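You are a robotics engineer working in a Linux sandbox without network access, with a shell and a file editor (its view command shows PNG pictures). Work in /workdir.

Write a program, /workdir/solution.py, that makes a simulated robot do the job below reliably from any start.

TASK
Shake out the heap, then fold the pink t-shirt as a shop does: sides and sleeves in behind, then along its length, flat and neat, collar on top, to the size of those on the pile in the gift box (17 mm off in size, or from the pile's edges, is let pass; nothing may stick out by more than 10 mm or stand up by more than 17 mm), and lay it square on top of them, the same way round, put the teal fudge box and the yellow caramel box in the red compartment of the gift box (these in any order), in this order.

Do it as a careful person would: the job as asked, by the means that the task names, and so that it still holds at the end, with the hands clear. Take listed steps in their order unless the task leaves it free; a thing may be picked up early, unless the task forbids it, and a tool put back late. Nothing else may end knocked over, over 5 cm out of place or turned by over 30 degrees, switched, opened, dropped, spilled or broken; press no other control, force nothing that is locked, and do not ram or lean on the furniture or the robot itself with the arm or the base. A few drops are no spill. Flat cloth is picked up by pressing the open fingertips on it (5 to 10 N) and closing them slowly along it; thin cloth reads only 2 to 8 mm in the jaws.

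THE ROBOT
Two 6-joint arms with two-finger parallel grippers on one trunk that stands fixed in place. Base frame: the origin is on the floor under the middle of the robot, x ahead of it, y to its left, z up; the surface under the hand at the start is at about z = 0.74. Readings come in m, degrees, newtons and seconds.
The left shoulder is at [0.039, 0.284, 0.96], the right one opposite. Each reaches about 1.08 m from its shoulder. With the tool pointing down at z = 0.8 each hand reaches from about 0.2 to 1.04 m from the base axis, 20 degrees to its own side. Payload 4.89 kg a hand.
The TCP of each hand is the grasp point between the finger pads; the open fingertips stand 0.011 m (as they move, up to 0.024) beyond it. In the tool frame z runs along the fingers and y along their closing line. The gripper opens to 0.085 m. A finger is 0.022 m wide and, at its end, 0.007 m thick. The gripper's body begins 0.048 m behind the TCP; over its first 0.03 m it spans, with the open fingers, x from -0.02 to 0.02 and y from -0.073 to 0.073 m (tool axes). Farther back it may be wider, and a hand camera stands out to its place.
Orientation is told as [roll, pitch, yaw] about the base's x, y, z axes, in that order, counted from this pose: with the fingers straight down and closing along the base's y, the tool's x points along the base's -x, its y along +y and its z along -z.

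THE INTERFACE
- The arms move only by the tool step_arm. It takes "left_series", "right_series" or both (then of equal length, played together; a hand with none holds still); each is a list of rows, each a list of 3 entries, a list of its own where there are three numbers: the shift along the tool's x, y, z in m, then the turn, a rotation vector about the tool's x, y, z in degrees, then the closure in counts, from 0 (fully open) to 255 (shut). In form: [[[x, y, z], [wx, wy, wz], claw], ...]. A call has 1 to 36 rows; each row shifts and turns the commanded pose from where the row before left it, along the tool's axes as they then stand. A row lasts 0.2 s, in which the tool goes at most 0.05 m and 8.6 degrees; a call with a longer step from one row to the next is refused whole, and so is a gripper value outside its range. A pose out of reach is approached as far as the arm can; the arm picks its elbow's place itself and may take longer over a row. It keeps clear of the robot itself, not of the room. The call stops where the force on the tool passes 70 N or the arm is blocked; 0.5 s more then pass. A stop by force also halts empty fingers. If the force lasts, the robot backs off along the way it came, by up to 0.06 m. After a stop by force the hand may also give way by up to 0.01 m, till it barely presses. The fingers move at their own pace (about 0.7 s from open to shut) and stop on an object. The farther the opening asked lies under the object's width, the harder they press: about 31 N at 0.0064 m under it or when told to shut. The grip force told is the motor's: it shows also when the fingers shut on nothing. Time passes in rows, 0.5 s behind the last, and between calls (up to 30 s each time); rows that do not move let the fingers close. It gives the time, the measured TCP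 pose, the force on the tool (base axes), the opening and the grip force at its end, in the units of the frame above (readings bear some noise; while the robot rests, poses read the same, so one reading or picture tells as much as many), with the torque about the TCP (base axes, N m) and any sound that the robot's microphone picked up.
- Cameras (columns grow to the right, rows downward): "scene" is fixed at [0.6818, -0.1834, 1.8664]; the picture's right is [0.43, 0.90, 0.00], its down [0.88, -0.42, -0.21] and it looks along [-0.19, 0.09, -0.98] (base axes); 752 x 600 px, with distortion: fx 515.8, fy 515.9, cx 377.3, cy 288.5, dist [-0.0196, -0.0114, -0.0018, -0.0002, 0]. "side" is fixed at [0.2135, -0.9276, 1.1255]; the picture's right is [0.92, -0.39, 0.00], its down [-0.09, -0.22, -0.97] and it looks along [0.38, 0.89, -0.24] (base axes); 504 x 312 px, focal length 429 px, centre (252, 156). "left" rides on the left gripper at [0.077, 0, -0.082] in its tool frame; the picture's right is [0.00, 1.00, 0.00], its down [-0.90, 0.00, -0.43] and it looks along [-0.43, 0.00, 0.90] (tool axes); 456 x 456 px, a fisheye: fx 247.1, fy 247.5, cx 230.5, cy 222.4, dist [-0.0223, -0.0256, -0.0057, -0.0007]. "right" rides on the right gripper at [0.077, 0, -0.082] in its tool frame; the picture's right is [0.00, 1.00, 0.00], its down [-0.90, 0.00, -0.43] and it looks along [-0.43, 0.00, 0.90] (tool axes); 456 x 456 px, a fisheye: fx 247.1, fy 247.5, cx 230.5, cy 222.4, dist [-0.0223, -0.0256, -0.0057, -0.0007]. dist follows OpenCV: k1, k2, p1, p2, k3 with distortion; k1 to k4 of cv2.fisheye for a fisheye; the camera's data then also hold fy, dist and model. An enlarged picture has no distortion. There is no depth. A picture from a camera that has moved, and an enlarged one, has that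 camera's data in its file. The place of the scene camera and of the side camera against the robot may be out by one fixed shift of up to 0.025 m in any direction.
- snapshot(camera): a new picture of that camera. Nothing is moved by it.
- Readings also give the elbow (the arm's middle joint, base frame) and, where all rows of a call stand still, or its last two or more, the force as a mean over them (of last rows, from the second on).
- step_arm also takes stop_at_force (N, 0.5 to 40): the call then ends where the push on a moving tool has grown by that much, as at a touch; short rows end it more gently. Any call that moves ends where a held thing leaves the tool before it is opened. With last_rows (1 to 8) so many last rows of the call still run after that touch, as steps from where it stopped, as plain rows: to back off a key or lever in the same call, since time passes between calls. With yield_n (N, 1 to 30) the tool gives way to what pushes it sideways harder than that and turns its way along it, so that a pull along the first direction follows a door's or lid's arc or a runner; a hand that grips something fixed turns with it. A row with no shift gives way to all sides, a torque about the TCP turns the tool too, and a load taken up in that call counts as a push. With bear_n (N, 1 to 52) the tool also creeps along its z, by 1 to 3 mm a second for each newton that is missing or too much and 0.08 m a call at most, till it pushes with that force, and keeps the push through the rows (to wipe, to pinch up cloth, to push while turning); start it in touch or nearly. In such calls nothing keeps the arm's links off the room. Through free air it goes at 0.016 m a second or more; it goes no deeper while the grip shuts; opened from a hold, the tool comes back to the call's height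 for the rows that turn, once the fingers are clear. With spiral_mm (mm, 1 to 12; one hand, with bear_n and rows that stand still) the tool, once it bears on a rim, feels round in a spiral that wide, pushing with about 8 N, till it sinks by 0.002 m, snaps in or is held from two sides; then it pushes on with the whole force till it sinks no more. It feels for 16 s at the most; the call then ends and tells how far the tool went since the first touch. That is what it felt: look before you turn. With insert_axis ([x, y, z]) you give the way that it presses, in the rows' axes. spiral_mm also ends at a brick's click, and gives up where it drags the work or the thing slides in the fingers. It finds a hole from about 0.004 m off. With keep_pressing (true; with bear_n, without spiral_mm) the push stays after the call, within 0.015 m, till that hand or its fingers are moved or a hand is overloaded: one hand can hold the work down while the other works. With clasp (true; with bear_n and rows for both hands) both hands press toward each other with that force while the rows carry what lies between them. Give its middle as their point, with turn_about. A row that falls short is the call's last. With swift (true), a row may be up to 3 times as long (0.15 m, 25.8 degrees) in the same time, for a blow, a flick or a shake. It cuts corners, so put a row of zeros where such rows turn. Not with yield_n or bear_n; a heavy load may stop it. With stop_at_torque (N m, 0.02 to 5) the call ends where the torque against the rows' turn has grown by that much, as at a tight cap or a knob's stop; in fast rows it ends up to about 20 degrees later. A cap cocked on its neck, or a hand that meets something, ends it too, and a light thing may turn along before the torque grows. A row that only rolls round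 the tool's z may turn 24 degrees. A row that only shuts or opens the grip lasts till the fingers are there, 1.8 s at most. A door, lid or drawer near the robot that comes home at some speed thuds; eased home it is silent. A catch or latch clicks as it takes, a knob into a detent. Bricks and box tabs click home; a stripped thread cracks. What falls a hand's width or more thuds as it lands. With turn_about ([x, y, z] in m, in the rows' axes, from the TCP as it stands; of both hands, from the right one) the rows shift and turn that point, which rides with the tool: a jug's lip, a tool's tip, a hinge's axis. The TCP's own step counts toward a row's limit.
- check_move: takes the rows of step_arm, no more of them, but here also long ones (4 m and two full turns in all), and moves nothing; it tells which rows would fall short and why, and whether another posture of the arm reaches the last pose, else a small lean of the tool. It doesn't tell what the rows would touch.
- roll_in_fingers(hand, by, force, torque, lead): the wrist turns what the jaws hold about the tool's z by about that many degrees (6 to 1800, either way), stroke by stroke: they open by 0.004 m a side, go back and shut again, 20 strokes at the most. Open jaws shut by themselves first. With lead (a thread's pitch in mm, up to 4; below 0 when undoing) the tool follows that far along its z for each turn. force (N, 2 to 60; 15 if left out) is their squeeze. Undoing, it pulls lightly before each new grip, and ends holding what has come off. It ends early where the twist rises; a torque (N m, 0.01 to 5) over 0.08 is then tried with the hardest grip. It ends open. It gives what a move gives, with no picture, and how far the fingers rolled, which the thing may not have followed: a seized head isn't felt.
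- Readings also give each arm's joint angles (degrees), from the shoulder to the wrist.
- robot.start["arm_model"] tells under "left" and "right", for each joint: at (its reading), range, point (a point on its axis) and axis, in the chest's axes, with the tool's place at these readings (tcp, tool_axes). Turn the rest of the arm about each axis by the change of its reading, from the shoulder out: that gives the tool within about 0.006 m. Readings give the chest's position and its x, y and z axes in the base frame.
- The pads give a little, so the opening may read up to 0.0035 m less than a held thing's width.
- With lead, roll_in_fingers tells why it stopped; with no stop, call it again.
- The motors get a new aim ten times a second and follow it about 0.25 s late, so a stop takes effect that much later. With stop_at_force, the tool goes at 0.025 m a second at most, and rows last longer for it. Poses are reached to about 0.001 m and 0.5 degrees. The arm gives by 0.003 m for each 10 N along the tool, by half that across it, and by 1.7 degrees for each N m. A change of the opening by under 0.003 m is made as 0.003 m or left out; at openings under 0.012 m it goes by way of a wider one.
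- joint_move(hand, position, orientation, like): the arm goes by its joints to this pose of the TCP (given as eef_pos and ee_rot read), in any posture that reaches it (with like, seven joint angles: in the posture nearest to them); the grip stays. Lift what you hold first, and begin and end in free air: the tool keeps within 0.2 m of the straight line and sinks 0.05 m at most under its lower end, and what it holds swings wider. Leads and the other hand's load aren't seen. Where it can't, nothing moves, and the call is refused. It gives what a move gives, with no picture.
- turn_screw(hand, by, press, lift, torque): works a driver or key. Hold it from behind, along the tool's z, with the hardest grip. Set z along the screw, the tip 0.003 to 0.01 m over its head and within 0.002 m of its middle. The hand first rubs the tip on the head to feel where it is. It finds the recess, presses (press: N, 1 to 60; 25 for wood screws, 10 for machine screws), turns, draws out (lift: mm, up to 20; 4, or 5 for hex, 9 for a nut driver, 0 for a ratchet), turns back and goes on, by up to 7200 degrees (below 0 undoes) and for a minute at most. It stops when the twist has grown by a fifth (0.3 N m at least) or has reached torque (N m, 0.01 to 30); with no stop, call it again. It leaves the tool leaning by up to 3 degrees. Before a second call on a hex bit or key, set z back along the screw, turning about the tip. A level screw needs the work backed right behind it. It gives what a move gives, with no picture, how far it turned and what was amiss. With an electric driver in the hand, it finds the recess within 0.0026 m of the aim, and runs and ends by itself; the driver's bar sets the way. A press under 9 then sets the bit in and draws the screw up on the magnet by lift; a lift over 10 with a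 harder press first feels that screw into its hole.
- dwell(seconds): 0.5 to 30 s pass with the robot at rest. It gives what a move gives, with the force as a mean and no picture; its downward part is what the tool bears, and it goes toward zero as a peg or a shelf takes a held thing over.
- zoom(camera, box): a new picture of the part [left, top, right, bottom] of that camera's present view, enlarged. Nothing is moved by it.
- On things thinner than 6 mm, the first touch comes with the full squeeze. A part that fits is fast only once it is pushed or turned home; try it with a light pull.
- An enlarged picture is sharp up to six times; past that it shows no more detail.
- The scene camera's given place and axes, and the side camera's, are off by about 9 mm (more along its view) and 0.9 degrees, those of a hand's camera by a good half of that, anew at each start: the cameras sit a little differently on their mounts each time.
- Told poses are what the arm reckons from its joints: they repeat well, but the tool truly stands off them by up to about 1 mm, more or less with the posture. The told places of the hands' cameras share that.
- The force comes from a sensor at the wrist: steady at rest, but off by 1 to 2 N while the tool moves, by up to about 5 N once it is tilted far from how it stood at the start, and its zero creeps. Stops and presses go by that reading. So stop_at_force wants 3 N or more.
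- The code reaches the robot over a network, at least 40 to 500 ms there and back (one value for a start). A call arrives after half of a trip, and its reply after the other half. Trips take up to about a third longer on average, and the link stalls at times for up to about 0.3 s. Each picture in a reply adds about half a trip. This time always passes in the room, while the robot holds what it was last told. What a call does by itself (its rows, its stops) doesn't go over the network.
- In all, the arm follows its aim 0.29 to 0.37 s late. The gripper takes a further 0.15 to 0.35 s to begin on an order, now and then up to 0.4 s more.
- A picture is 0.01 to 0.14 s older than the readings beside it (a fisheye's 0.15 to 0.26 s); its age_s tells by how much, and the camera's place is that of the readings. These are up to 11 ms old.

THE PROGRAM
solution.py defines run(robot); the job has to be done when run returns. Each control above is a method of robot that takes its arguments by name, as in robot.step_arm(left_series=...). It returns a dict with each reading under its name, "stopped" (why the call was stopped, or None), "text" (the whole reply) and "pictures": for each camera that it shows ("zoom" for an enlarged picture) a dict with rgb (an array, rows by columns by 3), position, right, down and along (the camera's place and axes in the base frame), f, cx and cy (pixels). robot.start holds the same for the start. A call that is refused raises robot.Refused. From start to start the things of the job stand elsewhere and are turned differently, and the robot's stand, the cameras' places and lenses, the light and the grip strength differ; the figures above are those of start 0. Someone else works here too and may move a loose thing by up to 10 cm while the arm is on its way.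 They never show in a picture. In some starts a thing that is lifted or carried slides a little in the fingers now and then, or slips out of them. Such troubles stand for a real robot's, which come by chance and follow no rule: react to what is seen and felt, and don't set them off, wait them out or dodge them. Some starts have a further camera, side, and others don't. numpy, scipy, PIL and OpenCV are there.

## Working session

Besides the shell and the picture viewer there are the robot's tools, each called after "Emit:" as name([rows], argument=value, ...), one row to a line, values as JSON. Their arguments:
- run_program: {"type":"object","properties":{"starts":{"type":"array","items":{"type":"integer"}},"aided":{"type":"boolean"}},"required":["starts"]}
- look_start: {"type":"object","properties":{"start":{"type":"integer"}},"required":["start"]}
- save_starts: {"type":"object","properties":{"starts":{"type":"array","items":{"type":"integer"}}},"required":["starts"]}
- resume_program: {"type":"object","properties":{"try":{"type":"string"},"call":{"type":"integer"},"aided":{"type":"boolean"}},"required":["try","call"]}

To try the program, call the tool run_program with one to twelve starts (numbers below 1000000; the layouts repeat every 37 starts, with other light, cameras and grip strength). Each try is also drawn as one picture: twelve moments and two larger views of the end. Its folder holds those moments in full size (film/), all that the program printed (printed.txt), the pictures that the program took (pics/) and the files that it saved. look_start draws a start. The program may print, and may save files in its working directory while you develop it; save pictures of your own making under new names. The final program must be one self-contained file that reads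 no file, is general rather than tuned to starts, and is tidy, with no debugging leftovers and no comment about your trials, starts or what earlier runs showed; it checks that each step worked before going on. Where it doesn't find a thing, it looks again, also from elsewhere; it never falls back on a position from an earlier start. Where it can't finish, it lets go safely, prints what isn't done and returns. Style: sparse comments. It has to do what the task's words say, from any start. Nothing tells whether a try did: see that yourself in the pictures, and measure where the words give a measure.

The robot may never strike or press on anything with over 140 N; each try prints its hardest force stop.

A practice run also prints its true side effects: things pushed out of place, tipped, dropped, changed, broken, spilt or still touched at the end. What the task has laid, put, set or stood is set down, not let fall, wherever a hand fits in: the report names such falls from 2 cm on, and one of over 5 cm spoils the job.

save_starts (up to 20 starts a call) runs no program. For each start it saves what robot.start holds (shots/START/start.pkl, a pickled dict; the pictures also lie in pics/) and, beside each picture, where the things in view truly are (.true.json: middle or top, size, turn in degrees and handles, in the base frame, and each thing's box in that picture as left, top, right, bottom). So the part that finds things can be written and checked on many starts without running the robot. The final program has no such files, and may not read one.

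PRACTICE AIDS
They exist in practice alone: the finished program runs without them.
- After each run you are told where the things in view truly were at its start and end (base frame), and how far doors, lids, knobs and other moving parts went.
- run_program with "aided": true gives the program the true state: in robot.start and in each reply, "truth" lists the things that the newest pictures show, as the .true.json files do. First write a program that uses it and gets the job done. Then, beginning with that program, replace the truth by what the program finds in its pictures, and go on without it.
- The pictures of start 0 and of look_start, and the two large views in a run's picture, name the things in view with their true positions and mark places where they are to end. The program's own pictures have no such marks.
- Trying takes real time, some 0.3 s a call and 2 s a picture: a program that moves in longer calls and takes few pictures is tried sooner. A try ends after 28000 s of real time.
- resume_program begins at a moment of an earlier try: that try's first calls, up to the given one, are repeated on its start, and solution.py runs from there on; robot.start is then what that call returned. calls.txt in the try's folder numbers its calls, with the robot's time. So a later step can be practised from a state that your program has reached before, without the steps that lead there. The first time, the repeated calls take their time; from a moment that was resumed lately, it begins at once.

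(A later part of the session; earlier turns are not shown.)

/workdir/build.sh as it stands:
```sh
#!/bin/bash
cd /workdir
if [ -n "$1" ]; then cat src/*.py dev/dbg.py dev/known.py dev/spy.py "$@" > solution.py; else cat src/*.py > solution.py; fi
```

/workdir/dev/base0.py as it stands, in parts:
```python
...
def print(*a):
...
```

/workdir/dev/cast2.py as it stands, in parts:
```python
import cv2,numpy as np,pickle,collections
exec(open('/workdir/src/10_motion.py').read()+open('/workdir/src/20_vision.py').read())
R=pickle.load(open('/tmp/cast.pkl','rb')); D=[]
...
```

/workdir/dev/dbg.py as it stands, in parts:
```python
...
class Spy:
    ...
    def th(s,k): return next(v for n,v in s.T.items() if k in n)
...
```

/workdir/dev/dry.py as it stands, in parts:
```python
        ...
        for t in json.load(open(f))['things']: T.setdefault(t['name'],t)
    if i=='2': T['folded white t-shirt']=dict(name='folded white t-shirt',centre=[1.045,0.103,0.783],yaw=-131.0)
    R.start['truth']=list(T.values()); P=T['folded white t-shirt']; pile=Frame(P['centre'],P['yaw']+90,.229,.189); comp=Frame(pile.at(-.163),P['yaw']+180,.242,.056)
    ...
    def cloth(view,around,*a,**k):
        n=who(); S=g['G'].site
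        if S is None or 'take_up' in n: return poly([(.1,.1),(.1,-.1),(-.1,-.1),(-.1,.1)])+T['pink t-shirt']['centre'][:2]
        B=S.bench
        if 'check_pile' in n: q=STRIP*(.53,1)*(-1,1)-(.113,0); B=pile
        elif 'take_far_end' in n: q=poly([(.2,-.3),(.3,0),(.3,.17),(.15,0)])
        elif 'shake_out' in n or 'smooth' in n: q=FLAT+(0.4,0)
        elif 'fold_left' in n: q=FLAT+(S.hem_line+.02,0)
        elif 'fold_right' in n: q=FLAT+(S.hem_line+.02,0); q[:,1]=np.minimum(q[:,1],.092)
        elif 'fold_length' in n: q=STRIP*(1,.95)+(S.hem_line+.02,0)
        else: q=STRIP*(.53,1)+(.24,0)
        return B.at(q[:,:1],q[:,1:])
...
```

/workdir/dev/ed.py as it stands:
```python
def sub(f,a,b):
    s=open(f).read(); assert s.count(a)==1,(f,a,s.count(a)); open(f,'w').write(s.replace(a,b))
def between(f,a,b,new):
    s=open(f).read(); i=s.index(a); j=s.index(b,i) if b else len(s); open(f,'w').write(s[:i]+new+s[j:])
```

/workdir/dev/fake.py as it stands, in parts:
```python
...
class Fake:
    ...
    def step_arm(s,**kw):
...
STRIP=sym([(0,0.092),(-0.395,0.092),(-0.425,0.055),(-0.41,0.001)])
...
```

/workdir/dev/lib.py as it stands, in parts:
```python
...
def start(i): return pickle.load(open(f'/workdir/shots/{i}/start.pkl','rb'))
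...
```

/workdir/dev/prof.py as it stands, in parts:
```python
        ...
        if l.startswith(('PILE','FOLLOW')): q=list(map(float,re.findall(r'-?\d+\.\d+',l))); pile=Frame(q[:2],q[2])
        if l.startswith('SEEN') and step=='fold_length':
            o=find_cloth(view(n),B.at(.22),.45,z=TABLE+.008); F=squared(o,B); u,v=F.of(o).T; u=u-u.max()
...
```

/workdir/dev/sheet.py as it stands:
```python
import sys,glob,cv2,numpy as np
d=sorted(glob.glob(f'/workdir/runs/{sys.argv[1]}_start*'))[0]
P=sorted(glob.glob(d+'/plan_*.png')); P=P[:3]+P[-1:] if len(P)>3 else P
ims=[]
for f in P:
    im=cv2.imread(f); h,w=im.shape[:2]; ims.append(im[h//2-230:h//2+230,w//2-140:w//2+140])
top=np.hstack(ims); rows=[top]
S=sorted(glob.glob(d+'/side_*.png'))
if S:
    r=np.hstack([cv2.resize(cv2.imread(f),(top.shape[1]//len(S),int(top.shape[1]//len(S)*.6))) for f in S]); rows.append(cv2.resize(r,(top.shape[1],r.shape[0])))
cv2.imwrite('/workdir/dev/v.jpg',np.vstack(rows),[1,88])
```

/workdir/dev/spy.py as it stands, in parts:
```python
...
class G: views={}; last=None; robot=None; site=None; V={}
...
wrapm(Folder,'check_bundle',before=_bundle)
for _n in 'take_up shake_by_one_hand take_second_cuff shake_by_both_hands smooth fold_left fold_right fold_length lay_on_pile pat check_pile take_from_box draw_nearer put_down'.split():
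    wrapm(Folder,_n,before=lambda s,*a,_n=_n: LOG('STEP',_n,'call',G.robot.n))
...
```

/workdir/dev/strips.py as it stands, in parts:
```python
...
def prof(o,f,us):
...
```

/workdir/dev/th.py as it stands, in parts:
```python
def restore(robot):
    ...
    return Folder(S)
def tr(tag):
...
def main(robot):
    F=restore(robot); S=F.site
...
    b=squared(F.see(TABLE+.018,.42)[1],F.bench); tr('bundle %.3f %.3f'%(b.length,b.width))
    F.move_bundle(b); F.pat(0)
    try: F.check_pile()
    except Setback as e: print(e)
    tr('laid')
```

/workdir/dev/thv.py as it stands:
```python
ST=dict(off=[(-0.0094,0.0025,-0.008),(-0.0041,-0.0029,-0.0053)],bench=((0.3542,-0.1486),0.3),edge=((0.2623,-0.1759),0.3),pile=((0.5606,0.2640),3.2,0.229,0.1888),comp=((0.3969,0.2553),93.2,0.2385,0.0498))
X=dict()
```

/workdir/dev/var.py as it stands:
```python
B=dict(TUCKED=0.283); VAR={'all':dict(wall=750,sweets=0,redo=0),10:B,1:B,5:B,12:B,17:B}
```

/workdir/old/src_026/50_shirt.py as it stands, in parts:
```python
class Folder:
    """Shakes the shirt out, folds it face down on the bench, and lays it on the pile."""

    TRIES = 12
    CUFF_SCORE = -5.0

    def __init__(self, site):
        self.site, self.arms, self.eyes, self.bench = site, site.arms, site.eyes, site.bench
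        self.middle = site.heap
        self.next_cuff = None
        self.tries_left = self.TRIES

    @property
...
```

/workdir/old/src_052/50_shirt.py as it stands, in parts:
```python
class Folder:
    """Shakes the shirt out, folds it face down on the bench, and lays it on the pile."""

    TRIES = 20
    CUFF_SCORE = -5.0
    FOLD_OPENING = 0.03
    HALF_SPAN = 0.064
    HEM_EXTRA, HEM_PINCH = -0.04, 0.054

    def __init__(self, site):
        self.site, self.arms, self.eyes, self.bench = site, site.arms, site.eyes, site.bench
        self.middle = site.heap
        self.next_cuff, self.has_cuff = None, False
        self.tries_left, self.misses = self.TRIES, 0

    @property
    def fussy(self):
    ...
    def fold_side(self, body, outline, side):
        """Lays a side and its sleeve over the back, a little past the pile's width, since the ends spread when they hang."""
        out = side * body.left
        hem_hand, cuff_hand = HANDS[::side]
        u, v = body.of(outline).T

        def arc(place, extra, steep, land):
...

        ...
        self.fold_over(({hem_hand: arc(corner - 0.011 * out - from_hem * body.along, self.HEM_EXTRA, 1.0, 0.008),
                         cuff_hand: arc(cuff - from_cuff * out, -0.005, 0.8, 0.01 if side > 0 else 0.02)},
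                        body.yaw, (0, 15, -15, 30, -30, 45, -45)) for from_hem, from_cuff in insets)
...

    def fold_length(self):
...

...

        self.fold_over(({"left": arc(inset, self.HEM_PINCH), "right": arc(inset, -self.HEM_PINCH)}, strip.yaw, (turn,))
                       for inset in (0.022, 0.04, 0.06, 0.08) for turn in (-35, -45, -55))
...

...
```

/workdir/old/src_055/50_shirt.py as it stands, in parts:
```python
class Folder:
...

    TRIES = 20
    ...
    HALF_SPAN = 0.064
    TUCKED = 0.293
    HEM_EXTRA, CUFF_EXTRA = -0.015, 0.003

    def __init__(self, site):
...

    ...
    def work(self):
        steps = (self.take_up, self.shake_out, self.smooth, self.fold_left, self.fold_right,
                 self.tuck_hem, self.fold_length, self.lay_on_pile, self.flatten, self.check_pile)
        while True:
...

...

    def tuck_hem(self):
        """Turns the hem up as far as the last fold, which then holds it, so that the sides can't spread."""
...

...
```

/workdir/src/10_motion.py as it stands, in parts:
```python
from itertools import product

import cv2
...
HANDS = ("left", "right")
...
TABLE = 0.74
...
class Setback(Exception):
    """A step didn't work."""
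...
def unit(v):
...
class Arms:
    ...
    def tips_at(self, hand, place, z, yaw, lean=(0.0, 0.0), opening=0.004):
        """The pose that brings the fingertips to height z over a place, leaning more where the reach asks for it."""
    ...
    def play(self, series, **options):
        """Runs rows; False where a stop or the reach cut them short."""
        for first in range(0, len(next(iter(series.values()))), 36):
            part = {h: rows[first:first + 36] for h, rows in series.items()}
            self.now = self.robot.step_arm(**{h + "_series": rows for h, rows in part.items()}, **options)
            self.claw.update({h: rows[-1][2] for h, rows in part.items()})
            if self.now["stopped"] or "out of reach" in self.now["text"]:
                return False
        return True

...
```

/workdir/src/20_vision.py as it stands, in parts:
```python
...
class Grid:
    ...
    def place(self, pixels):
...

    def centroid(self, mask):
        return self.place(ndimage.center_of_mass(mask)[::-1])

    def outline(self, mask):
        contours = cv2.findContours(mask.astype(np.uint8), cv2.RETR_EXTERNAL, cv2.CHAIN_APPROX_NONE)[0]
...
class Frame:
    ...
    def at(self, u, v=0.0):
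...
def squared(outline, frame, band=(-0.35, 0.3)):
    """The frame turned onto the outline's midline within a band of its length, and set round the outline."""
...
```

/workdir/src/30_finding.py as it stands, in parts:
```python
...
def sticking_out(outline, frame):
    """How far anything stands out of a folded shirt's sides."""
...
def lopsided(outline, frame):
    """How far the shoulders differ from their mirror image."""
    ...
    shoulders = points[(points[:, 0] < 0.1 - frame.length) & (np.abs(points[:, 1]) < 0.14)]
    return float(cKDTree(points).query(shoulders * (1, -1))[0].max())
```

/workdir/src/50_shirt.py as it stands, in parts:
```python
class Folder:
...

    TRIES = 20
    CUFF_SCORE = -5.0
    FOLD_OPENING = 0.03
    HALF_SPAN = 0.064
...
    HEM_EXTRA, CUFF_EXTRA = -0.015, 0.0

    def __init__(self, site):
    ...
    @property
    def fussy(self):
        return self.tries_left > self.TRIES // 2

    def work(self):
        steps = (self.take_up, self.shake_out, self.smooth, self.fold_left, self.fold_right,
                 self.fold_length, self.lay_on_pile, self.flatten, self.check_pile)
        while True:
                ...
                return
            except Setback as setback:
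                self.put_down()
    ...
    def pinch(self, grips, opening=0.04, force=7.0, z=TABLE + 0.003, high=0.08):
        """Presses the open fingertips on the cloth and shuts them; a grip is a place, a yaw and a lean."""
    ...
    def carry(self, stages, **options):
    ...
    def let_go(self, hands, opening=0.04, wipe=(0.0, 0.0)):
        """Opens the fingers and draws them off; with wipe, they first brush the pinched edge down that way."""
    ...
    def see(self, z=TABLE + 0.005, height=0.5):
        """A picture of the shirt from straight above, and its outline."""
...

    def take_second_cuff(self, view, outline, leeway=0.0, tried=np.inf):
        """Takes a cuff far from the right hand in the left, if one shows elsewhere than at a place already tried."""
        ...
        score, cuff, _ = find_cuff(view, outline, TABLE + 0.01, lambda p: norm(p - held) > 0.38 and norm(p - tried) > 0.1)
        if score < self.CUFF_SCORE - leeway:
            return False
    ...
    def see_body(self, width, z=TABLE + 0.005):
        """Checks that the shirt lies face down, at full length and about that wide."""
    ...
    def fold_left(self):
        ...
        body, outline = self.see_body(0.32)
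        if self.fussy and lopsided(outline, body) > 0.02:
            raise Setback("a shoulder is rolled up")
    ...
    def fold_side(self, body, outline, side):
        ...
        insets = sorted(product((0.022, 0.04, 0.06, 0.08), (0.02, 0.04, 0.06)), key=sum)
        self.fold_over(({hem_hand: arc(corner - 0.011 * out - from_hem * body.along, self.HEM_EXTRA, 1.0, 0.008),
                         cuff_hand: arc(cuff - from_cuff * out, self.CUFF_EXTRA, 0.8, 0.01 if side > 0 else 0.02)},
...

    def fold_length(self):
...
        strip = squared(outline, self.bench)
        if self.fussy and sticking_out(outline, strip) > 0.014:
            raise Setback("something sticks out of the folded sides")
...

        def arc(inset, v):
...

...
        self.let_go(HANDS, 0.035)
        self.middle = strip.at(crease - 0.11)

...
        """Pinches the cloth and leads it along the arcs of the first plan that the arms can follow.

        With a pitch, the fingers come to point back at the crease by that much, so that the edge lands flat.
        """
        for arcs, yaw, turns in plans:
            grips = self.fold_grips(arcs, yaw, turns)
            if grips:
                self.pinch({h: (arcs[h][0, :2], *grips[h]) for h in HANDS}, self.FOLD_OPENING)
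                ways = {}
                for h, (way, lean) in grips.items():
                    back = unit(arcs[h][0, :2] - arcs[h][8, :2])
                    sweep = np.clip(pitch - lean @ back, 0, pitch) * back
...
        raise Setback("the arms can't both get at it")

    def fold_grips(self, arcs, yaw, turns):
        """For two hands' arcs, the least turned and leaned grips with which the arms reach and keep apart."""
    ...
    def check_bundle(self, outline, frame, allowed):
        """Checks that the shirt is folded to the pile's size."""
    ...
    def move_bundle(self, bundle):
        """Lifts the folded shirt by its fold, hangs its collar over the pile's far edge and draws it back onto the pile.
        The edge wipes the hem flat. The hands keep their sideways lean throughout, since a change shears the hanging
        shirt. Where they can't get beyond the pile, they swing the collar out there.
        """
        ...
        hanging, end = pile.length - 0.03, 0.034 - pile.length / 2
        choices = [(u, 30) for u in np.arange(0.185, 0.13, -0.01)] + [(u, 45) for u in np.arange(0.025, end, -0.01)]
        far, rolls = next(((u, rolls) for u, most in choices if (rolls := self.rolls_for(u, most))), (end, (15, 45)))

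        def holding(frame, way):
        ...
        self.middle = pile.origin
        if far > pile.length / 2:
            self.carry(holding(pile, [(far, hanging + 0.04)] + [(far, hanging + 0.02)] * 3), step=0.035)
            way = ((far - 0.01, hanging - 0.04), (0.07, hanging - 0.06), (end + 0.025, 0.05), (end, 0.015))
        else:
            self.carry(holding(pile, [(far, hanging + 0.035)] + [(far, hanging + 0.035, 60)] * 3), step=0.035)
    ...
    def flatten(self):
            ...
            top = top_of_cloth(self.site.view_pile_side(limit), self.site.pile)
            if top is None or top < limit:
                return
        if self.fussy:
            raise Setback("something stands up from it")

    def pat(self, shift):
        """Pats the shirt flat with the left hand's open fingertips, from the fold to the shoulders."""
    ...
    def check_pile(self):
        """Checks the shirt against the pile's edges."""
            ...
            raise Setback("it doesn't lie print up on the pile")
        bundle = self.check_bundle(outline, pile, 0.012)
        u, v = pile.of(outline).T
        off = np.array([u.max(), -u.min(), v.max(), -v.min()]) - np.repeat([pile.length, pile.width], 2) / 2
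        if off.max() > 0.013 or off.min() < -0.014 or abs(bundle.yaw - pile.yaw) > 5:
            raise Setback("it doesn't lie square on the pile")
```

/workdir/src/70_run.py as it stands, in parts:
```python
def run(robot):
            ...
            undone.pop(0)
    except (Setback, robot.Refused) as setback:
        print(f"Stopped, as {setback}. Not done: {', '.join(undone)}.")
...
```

View /workdir/dev/v.jpg

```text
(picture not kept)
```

```bash
cd /workdir; cp -r src old/src_055; grep -h "^BUNDLE" runs/052_start*/log.txt | awk '{printf "%s ",$6}'; echo; cat > /tmp/e.py <<'EOF'
exec(open('dev/ed.py').read())
f='src/50_shirt.py'
s=open(f).read()
a=s.index('    def tuck_hem(self):'); b=s.index('    def fold_grips(')
s=s[:a]+'''    def fold_length(self):
        """Lays the hem's half over the collar's, and the hem back to the crease, so that both can be taken in one pinch."""
        outline = self.see_body(self.site.pile.width - 0.018, TABLE + 0.008)[1]
        strip = squared(outline, self.bench)
        if self.fussy and sticking_out(outline, strip) > 0.014:
            raise Setback("something sticks out of the folded sides")
        crease, t = self.site.pile.length + self.CREASE - strip.length / 2, np.linspace(0, 1, 9)[:, None]

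        def arc(inset, v):
            radius = strip.length / 2 - inset - crease - 0.012 * np.minimum(1, 3 * t)
            u, z = crease + radius * np.cos(np.pi * t), 0.004 + 0.02 * t + 0.85 * radius * np.sin(np.pi * t)
            if self.ZIGZAG:
                radius = (crease - inset + self.HEM_BACK - u[-1]) / 2
                u = np.r_[u, u[-1] + radius * (1 - np.cos(np.pi * t[1:]))]
                z = np.r_[z, 0.024 + 0.7 * radius * np.sin(np.pi * t[1:])]
            return np.c_[strip.at(u, v), TABLE + z]

        grips = [(0.01, self.HALF_SPAN, -90)] * self.EDGE + list(product((0.022, 0.04, 0.06, 0.08), (0.047,), (-35, -45, -55)))
        self.fold_over((({"left": arc(inset, v), "right": arc(inset, -v)}, strip.yaw + turn, (0,)) for inset, v, turn in grips), 30)
        self.let_go(HANDS, 0.035)
        self.middle = strip.at(crease - 0.11)

    def fold_over(self, plans, pitch=0):
        """Pinches the cloth and leads it along the arcs of the first plan that the arms can follow.

        With a pitch, the fingers come to point back at the crease by that much, so that the edge lands flat.
        """
        for arcs, yaw, turns in plans:
            grips = self.fold_grips(arcs, yaw, turns)
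            if grips:
                self.pinch({h: (arcs[h][0, :2], *grips[h]) for h in HANDS}, self.FOLD_OPENING)
                ways = {}
                for h, (way, lean) in grips.items():
                    back = unit(arcs[h][0, :2] - arcs[h][8, :2])
                    sweep = np.clip(pitch - lean @ back, 0, pitch) * back
                    shares = np.interp(np.arange(len(arcs[h])), (0, 8, 16), (0, 1, -0.6))
                    ways[h] = [self.arms.tips_at(h, p, p[2], way, lean + share * sweep) for p, share in zip(arcs[h], shares)][1:]
                return self.carry([dict(zip(ways, poses)) for poses in zip(*ways.values())], step=0.04)
        raise Setback("the arms can't both get at it")

'''+s[b:]
open(f,'w').write(s)
sub(f,"    TUCKED = 0.293\n    HEM_EXTRA, CUFF_EXTRA = -0.015, 0.003\n","    ZIGZAG, EDGE, CREASE, HEM_BACK = 1, 1, -0.008, 0.0\n    HEM_EXTRA, CUFF_EXTRA = -0.015, 0.0\n")
sub(f,"self.tuck_hem, self.fold_length,","self.fold_length,")
sub('dev/spy.py',"fold_right tuck_hem fold_length","fold_right fold_length")
sub('dev/prof.py',"step=='tuck_hem'","step=='fold_length'")
sub('dev/dry.py',"        elif 'fold_length' in n: q=STRIP*(.68,.95)+(.31,0)\n","")
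sub('dev/dry.py',"'tuck_hem' in n","'fold_length' in n")
s=open('dev/th.py').read()
s=s[:s.index('def shot(')]+'''def tr(tag):
    T=G.robot.th('pink'); print(tag,'top',T['top_z'])
def main(robot):
    F=restore(robot); S=F.site
    for k,x in X.items(): setattr(Folder,k,x)
    F.fold_length()
    b=squared(F.see(TABLE+.018,.42)[1],F.bench); tr('bundle %.3f %.3f'%(b.length,b.width))
    F.move_bundle(b); F.pat(0)
    try: F.check_pile()
    except Setback as e: print(e)
    tr('laid')
'''
open('dev/th.py','w').write(s)
EOF
python3 /tmp/e.py; sed -i "s/^X=.*/X=dict()/" dev/thv.py; ./build.sh dev/end.py dev/var.py && timeout 300 python3 dev/dry.py 15 7 2>&1 | tail -3 | cut -c1-250; ./build.sh dev/end.py dev/var.py dev/th.py dev/thv.py
```

```text
0.2133 0.2250 0.2051 0.2302 0.2135 0.2346 0.2108 0.2317 0.2141 0.2405 0.2116 0.2272 0.2143 0.2269 0.2082 0.2272 0.2067 0.2313 0.2052 0.2268 
15 calls 95 t 208 ['  gap 0.007'] check_pile call 90
7 calls 94 t 198 [] check_pile call 89
```

```bash
cd /workdir && sed -i "s/1, 1, -0.008, 0.0/1, 1, -0.019, 0.0/" src/50_shirt.py && ./build.sh dev/end.py dev/var.py dev/th.py dev/thv.py
```

```text
(no output)
```

Emit:
resume_program(try="051_start270", call=65, aided=true)

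```text
start 270: the program ran to its end; ended at 201 s after 23 calls; force stops 0; side effects: none; picture: runs/056_start270/film.png
truly, at the start (base frame, m): pink t-shirt middle [0.659, -0.303, 0.772], its own corners (two of the hem, then the upper outer ends) [[0.642, -0.38, 0.741], [0.654, -0.308, 0.741], [0.767, -0.282, 0.741], [0.57, -0.334, 0.741]], the middle of its top edge [0.704, -0.228, 0.745], 21% lying open; teal fudge box middle [0.317, 0.307, 0.76], turned -86.0 degrees; red compartment of the gift box top [0.399, 0.253, 0.752], turned -86.0 degrees; yellow caramel box middle [0.325, 0.188, 0.76], turned -86.0 degrees; folded white t-shirt middle [0.562, 0.262, 0.783], turned -86.0 degrees; folded red t-shirt middle [0.57, 0.266, 0.762], turned -87.0 degrees; brown gift box middle [0.535, 0.262, 0.762], turned -86.0 degrees; present board middle [0.502, 0.26, 0.744], turned -86.0 degrees
truly, at the end (base frame, m): pink t-shirt middle [0.546, 0.252, 0.806], its own corners (two of the hem, then the upper outer ends) [[0.409, 0.301, 0.769], [0.441, 0.182, 0.777], [0.576, 0.269, 0.799], [0.604, 0.216, 0.801]], the middle of its top edge [0.684, 0.247, 0.79], 30% lying open; teal fudge box middle [0.317, 0.307, 0.76], turned -86.0 degrees; red compartment of the gift box top [0.399, 0.253, 0.752], turned -86.0 degrees; yellow caramel box middle [0.325, 0.188, 0.76], turned -86.0 degrees; folded white t-shirt middle [0.562, 0.262, 0.783], turned -86.0 degrees; folded red t-shirt middle [0.57, 0.266, 0.762], turned -87.0 degrees; brown gift box middle [0.535, 0.262, 0.762], turned -86.0 degrees; present board middle [0.502, 0.26, 0.744], turned -86.0 degrees
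bundle 0.214 0.189 top 0.811
it isn't folded to size
laid top 0.847
```

```bash
cd /workdir; python3 dev/sheet.py 056; grep -E "^(RESULT|EDGES|BUNDLE)" runs/056*/log.txt; grep -E "^\[|^    T|^     (left|right)" runs/056*/log.txt | tr -d '[],' | awk '/^[0-9]/{printf "\n%s %s", $1,$3} /^    T/{printf " | hem %s %s %s ; %s %s %s neck %s %s %s top %s",$2,$3,$4,$5,$6,$7,$14,$15,$16,$18} /^     left/{printf " L %s %s %s o%s",$2,$3,$4,$11}' | grep hem
```

```text
EDGES [ 14.  36. -12.  14.]
RESULT  top 0.847 corners [[-157, 47], [-135, -67], [107, -103], [119, 67]] z [-16, -4, -6, 1] hem [[-150, 50], [-126, -71]] neck [121. -23.]
BUNDLE (0.5469,0.2528) yaw -0.8 size 0.2801 x 0.1810 out 0.0060 vs pile [-0.0143 -0.0104] -4.0
1 n=7 L 0.5017 0.2714 1.0412 o0.0852 | hem 0.786 -0.108 0.784 ; 0.81 -0.163 0.76 neck 0.407 -0.159 0.742 top 0.786
4 n=4 L 0.8055 -0.0808 0.7696 o0.03 | hem 0.779 -0.106 0.77 ; 0.81 -0.164 0.762 neck 0.407 -0.159 0.742 top 0.779
5 n=1 L 0.8054 -0.0811 0.7701 o0.0029 | hem 0.8 -0.099 0.773 ; 0.809 -0.175 0.771 neck 0.411 -0.16 0.742 top 0.78
6 n=24 L 0.5986 -0.0854 0.7878 o0.0024 | hem 0.581 -0.094 0.783 ; 0.568 -0.223 0.792 neck 0.411 -0.16 0.742 top 0.807
7 n=1 L 0.5985 -0.0854 0.7879 o0.0353 | hem 0.566 -0.095 0.788 ; 0.56 -0.223 0.801 neck 0.411 -0.16 0.742 top 0.814
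8 n=3 L 0.6076 -0.085 0.861 o0.0353 | hem 0.584 -0.092 0.791 ; 0.564 -0.223 0.797 neck 0.411 -0.16 0.742 top 0.811
9 n=8 L 0.5022 0.2721 1.0395 o0.0852 | hem 0.584 -0.092 0.792 ; 0.564 -0.223 0.797 neck 0.411 -0.16 0.742 top 0.811
12 n=4 L 0.5943 -0.0765 0.7718 o0.0509 | hem 0.58 -0.09 0.761 ; 0.563 -0.223 0.749 neck 0.412 -0.159 0.742 top 0.792
13 n=1 L 0.5946 -0.0761 0.7717 o0.006 | hem 0.594 -0.092 0.753 ; 0.582 -0.224 0.752 neck 0.419 -0.163 0.742 top 0.794
14 n=8 L 0.4229 -0.0857 1.055 o0.0053 | hem 0.422 -0.102 1.037 ; 0.416 -0.228 1.02 neck 0.462 -0.167 0.83 top 1.056
15 n=19 L 0.7418 0.3435 1.0365 o0.0053 | hem 0.741 0.327 1.018 ; 0.737 0.196 1.0 neck 0.784 0.26 0.813 top 1.038
16 n=15 L 0.4779 0.3279 0.8351 o0.0055 | hem 0.478 0.312 0.817 ; 0.466 0.183 0.808 neck 0.681 0.248 0.793 top 0.836
17 n=1 L 0.4788 0.3281 0.8362 o0.0456 | hem 0.461 0.311 0.824 ; 0.461 0.18 0.81 neck 0.682 0.248 0.792 top 0.844
18 n=3 L 0.4766 0.3355 0.9065 o0.0456 | hem 0.452 0.315 0.833 ; 0.458 0.181 0.809 neck 0.682 0.248 0.792 top 0.846
20 n=36 L 0.5661 0.2421 0.8529 o0.0852 | hem 0.409 0.302 0.77 ; 0.441 0.182 0.777 neck 0.683 0.247 0.791 top 0.855
21 n=24 L 0.6304 0.2455 0.8531 o0.0852 | hem 0.409 0.301 0.769 ; 0.441 0.182 0.777 neck 0.684 0.247 0.79 top 0.847
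```

View /workdir/dev/v.jpg

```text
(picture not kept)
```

```bash
cd /workdir; cp -r src old/src_056; cp old/src_052/*.py src/; diff <(cat old/src_052/*.py) <(cat src/*.py) && echo same; grep -E "^(STEP|SEEN|SETB|CUFF)" runs/052_start340/log.txt | tail -5 | cut -c1-200; for r in runs/055_start*; do echo $r $(grep -o "wall [0-9]*" $r/log.txt | tail -1) $(grep -c "^STEP shake_by_both" $r/log.txt); done; grep -B8 "SETBACK" runs/055_start{452,461,463}/log.txt | grep -E "STEP|SETB|GRIPS" | cut -c1-150
```

```text
same
SEEN [ 0.023 -0.235] [0.459 0.074] body (0.8054,-0.1290) yaw 2.0 size 0.4312 x 0.2368 lop 0.028
STEP fold_length call 78
SEEN [ 0.028 -0.115] [0.463 0.078] body (0.8130,-0.0663) yaw 4.6 size 0.4325 x 0.1252 lop 0.029
SETBACK Setback it doesn't lie flat
STEP put_down call 80
runs/055_start444 wall 977 1
runs/055_start445 wall 1551 1
runs/055_start446 wall 1577 1
runs/055_start447 wall 1439 1
runs/055_start449 wall 1489 1
runs/055_start452 wall 1980 3
runs/055_start454 wall 1689 2
runs/055_start456 wall 1116 1
runs/055_start458 wall 1420 1
runs/055_start459 wall 1745 1
runs/055_start461 wall 1632 2
runs/055_start463 wall 1603 1
runs/055_start452/log.txt:SETBACK Missed the fingers closed on nothing
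runs/055_start452/log.txt:SETBACK Setback it isn't folded to size
runs/055_start461/log.txt:SETBACK Missed the fingers closed on nothing
runs/055_start463/log.txt:SETBACK Missed the fingers closed on nothing
runs/055_start463/log.txt:SETBACK Setback it isn't folded neatly
```

```bash
cd /workdir && grep -E "^RESULT" runs/052_start{343,372,409,346}/log.txt runs/055_start{454,463}/log.txt | tr -d '[],' | sed 's/runs.//;s/.log.txt//' | cut -c1-100; cat > /tmp/e.py <<'EOF'
exec(open('dev/ed.py').read())
f='src/50_shirt.py'
sub(f,"    TRIES = 20\n","    TRIES = 12\n")
sub(f,"    HEM_EXTRA, HEM_PINCH = -0.04, 0.054\n","")
sub(f,"self.HEM_EXTRA, 1.0","-0.045, 1.0")
sub(f,"out, -0.005, 0.8,","out, -0.002, 0.8,")
sub(f,'arc(inset, self.HEM_PINCH), "right": arc(inset, -self.HEM_PINCH)','arc(inset, 0.044), "right": arc(inset, -0.044)')
sub(f,'''    def fussy(self):
        return self.tries_left > self.TRIES // 2
''','''    def leeway(self):
        """What the checks let pass besides: nothing at first, and a little more with each new start."""
        return 0.0005 * (self.TRIES - self.tries_left)
''')
sub(f,"if self.fussy and lopsided(outline, body) > 0.02:","if lopsided(outline, body) > 0.02 + 4 * self.leeway:")
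sub(f,"if self.fussy and sticking_out(outline, strip) > 0.014:","if sticking_out(outline, strip) > 0.014 + 2 * self.leeway:")
sub(f,'''            if top is None or top < limit:
                return
        if self.fussy:
            raise Setback("something stands up from it")''','''            if top is None or top < limit + self.leeway:
                return
        raise Setback("something stands up from it")''')
sub(f,"self.check_bundle(outline, pile, 0.012)","self.check_bundle(outline, pile, 0.012 + self.leeway)")
sub(f,"if off.max() > 0.013 or off.min() < -0.014 or abs","if np.abs(off + 0.0005).max() > 0.0135 + self.leeway or abs")
sub(f,"def take_second_cuff(self, view, outline, leeway=0.0,","def take_second_cuff(self, view, outline, doubt=0.0,")
sub(f,"self.CUFF_SCORE - leeway","self.CUFF_SCORE - doubt")
sub(f,'''        choices = [(u, 30) for u in np.arange(0.185, 0.13, -0.01)] + [(u, 45) for u in np.arange(0.025, end, -0.01)]
''','''        choices = [(u, 30) for u in np.arange(0.185, 0.13, -0.01)]
        choices += [(u, 45) for u in np.r_[np.arange(0.135, 0.08, -0.01), np.arange(0.025, end, -0.01)]]
''')
sub(f,'''        if far > pile.length / 2:
''','''        if far > 0.08:
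''')
sub(f,'''            way = ((far - 0.01, hanging - 0.04), (0.07, hanging - 0.06), (end + 0.025, 0.05), (end, 0.015))
''','''            dip = np.interp(far, (0.11, 0.135), (0.01, 0.04))
            way = ((far - 0.01, hanging - dip), (min(0.07, far - 0.08), hanging - 0.06), (end + 0.025, 0.05), (end, 0.015))
''')
sub(f,"Where they can't get beyond the pile, they swing","Where they can't get near that edge, they swing")
sub('dev/dry.py',"if i=='2':","if i=='10': T['folded white t-shirt']=dict(name='folded white t-shirt',centre=[0.969,0.176,0.783],yaw=-131.0)\n    if i=='2':")
EOF
python3 /tmp/e.py; grep -n "fussy" src/*.py; cat >> dev/var.py <<'EOF'
EOF
echo "VAR={'all':dict(sweets=0)}
wrapm(Folder,'rolls_for',lambda s,r,*a: r and print('FAR',round(a[0],3),r))" > dev/var.py; ./build.sh dev/end.py dev/var.py && timeout 400 python3 dev/dry.py 2 10 15 7 8 17 2>&1 | tail -14 | cut -c1-250
```

```text
052_start343:RESULT laid top 0.831 corners -97 86 -104 -71 85 -100 90 106 z 13 20 1 -2 hem 105 56 88
052_start343:RESULT  top 0.825 corners -102 85 -104 -78 83 -101 90 106 z 18 10 2 -2 hem 105 58 86 -8
052_start372:RESULT laid top 0.833 corners -87 81 -97 -83 99 -97 90 95 z 18 15 23 0 hem 95 64 99 -85
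052_start372:RESULT  top 0.826 corners -98 79 -107 -75 87 -108 90 95 z 11 14 3 0 hem 95 64 99 -88 ne
052_start409:RESULT laid top 0.829 corners -100 76 -96 -70 94 -108 98 118 z 23 11 5 -8 hem 107 102 1
052_start409:RESULT  top 0.826 corners -104 77 -100 -71 94 -108 98 118 z 11 16 5 -8 hem 106 103 110 
052_start346:RESULT laid top 0.836 corners -99 -77 116 -77 86 96 -91 82 z 13 0 7 12 hem 97 69 79 -56
052_start346:RESULT  top 0.829 corners -106 -79 116 -76 84 96 -101 83 z 4 1 8 12 hem 94 68 76 -60 ne
055_start454:RESULT laid top 0.83 corners -90 85 -83 -88 121 -90 107 115 z 15 13 10 11 hem 103 70 89
055_start454:RESULT  top 0.826 corners -93 85 -85 -88 121 -88 105 116 z 9 11 9 9 hem 104 71 90 -97 n
055_start463:RESULT laid top 0.829 corners -94 -84 106 -99 116 63 -95 84 z 24 -6 2 19 hem 70 68 90 -
055_start463:RESULT  top 0.824 corners -102 -83 106 -98 115 66 -106 76 z 18 -7 3 15 hem 70 68 90 -56
FAR 0.005 [15, 35]
2 calls 95 t 202 [] check_pile call 90
FAR 0.115 [25, 40]
10 calls 94 t 201 [] check_pile call 89
FAR 0.095 [-15, 30]
15 calls 94 t 202 [] check_pile call 89
FAR 0.185 [-15, 15]
7 calls 94 t 196 [] check_pile call 89
FAR 0.185 [-15, 15]
8 calls 94 t 199 [] check_pile call 89
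FAR 0.185 [-15, 15]
17 calls 94 t 200 [] check_pile call 89
```

```bash
cd /workdir && cat > /tmp/e.py <<'EOF'
exec(open('dev/ed.py').read())
sub('src/50_shirt.py',"nothing at first, and a little more with each new start.","nothing at first, and a little more each time the shirt is folded anew.")
sub('src/10_motion.py',"from itertools import product\n",'"""Shakes out and folds the pink t-shirt, lays it on the pile in the gift box, then packs the two sweet boxes."""\nfrom itertools import product\n')
sub('src/10_motion.py','''            self.now = self.robot.step_arm(**{h + "_series": rows for h, rows in part.items()}, **options)
''','''            try:
                self.now = self.robot.step_arm(**{h + "_series": rows for h, rows in part.items()}, **options)
            except self.robot.Refused:
                return False
''')
sub('src/10_motion.py',"False where a stop or the reach cut them short.","False where they were refused, or a stop or the reach cut them short.")
sub('src/70_run.py',"except (Setback, robot.Refused) as setback:","except Setback as setback:")
sub('src/30_finding.py',"query(shoulders * (1, -1))[0].max())","query(shoulders * (1, -1))[0].max(initial=0.0))")
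EOF
python3 /tmp/e.py; ./build.sh dev/end.py dev/var.py && timeout 400 python3 dev/dry.py 7 2>&1 | tail -3 | cut -c1-250; ./build.sh; cp -r src old/src_057; cp solution.py old/solution_057.py; python3 -m pyflakes solution.py 2>/dev/null; python3 - <<'EOF'
import ast,re
s=open('/workdir/solution.py').read(); t=ast.parse(s)
names=[n.name for n in ast.walk(t) if isinstance(n,(ast.FunctionDef,ast.ClassDef))]+[x.id for n in t.body if isinstance(n,ast.Assign) for a in n.targets for x in ast.walk(a) if isinstance(x,ast.Name)]
print('unused',[n for n in names if len(re.findall(r'\b'+n+r'\b',s))<2], len(s.split('\n')), max(map(len,s.split('\n'))), 'open(' in s, 'truth' in s)
EOF
```

```text
FAR 0.185 [-15, 15]
7 calls 94 t 196 [] check_pile call 89
unused ['centroid'] 1435 137 False False
```

```bash
cd /workdir && python3 - <<'EOF'
exec(open('dev/ed.py').read())
sub('src/20_vision.py','''    def centroid(self, mask):
        return self.place(ndimage.center_of_mass(mask)[::-1])

''','')
EOF
./build.sh; cp src/*.py old/src_057/; cp solution.py old/solution_057.py; python3 -c "
g={}; exec(open('/workdir/solution.py').read(),g); print(g['run'])"; tail -18 solution.py
```

```text
<function run at 0x7f75aa3694e0>
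        raise Setback(f"the {colour} box couldn't be put in")


def run(robot):
    arms = Arms(robot)
    undone = ["folding the shirt and laying it on the pile", "packing the teal fudge box", "packing the yellow caramel box"]
    try:
        site = Site(arms)
        site.measure_pile()
        Folder(site).work()
        undone.pop(0)
        packer = Packer(site)
        for colour in ("teal", "yellow"):
            packer.pack(colour)
            undone.pop(0)
    except Setback as setback:
        print(f"Stopped, as {setback}. Not done: {', '.join(undone)}.")
    arms.travel({h: arms.parked(h).after(Pose(claw=0)) for h in HANDS})
```

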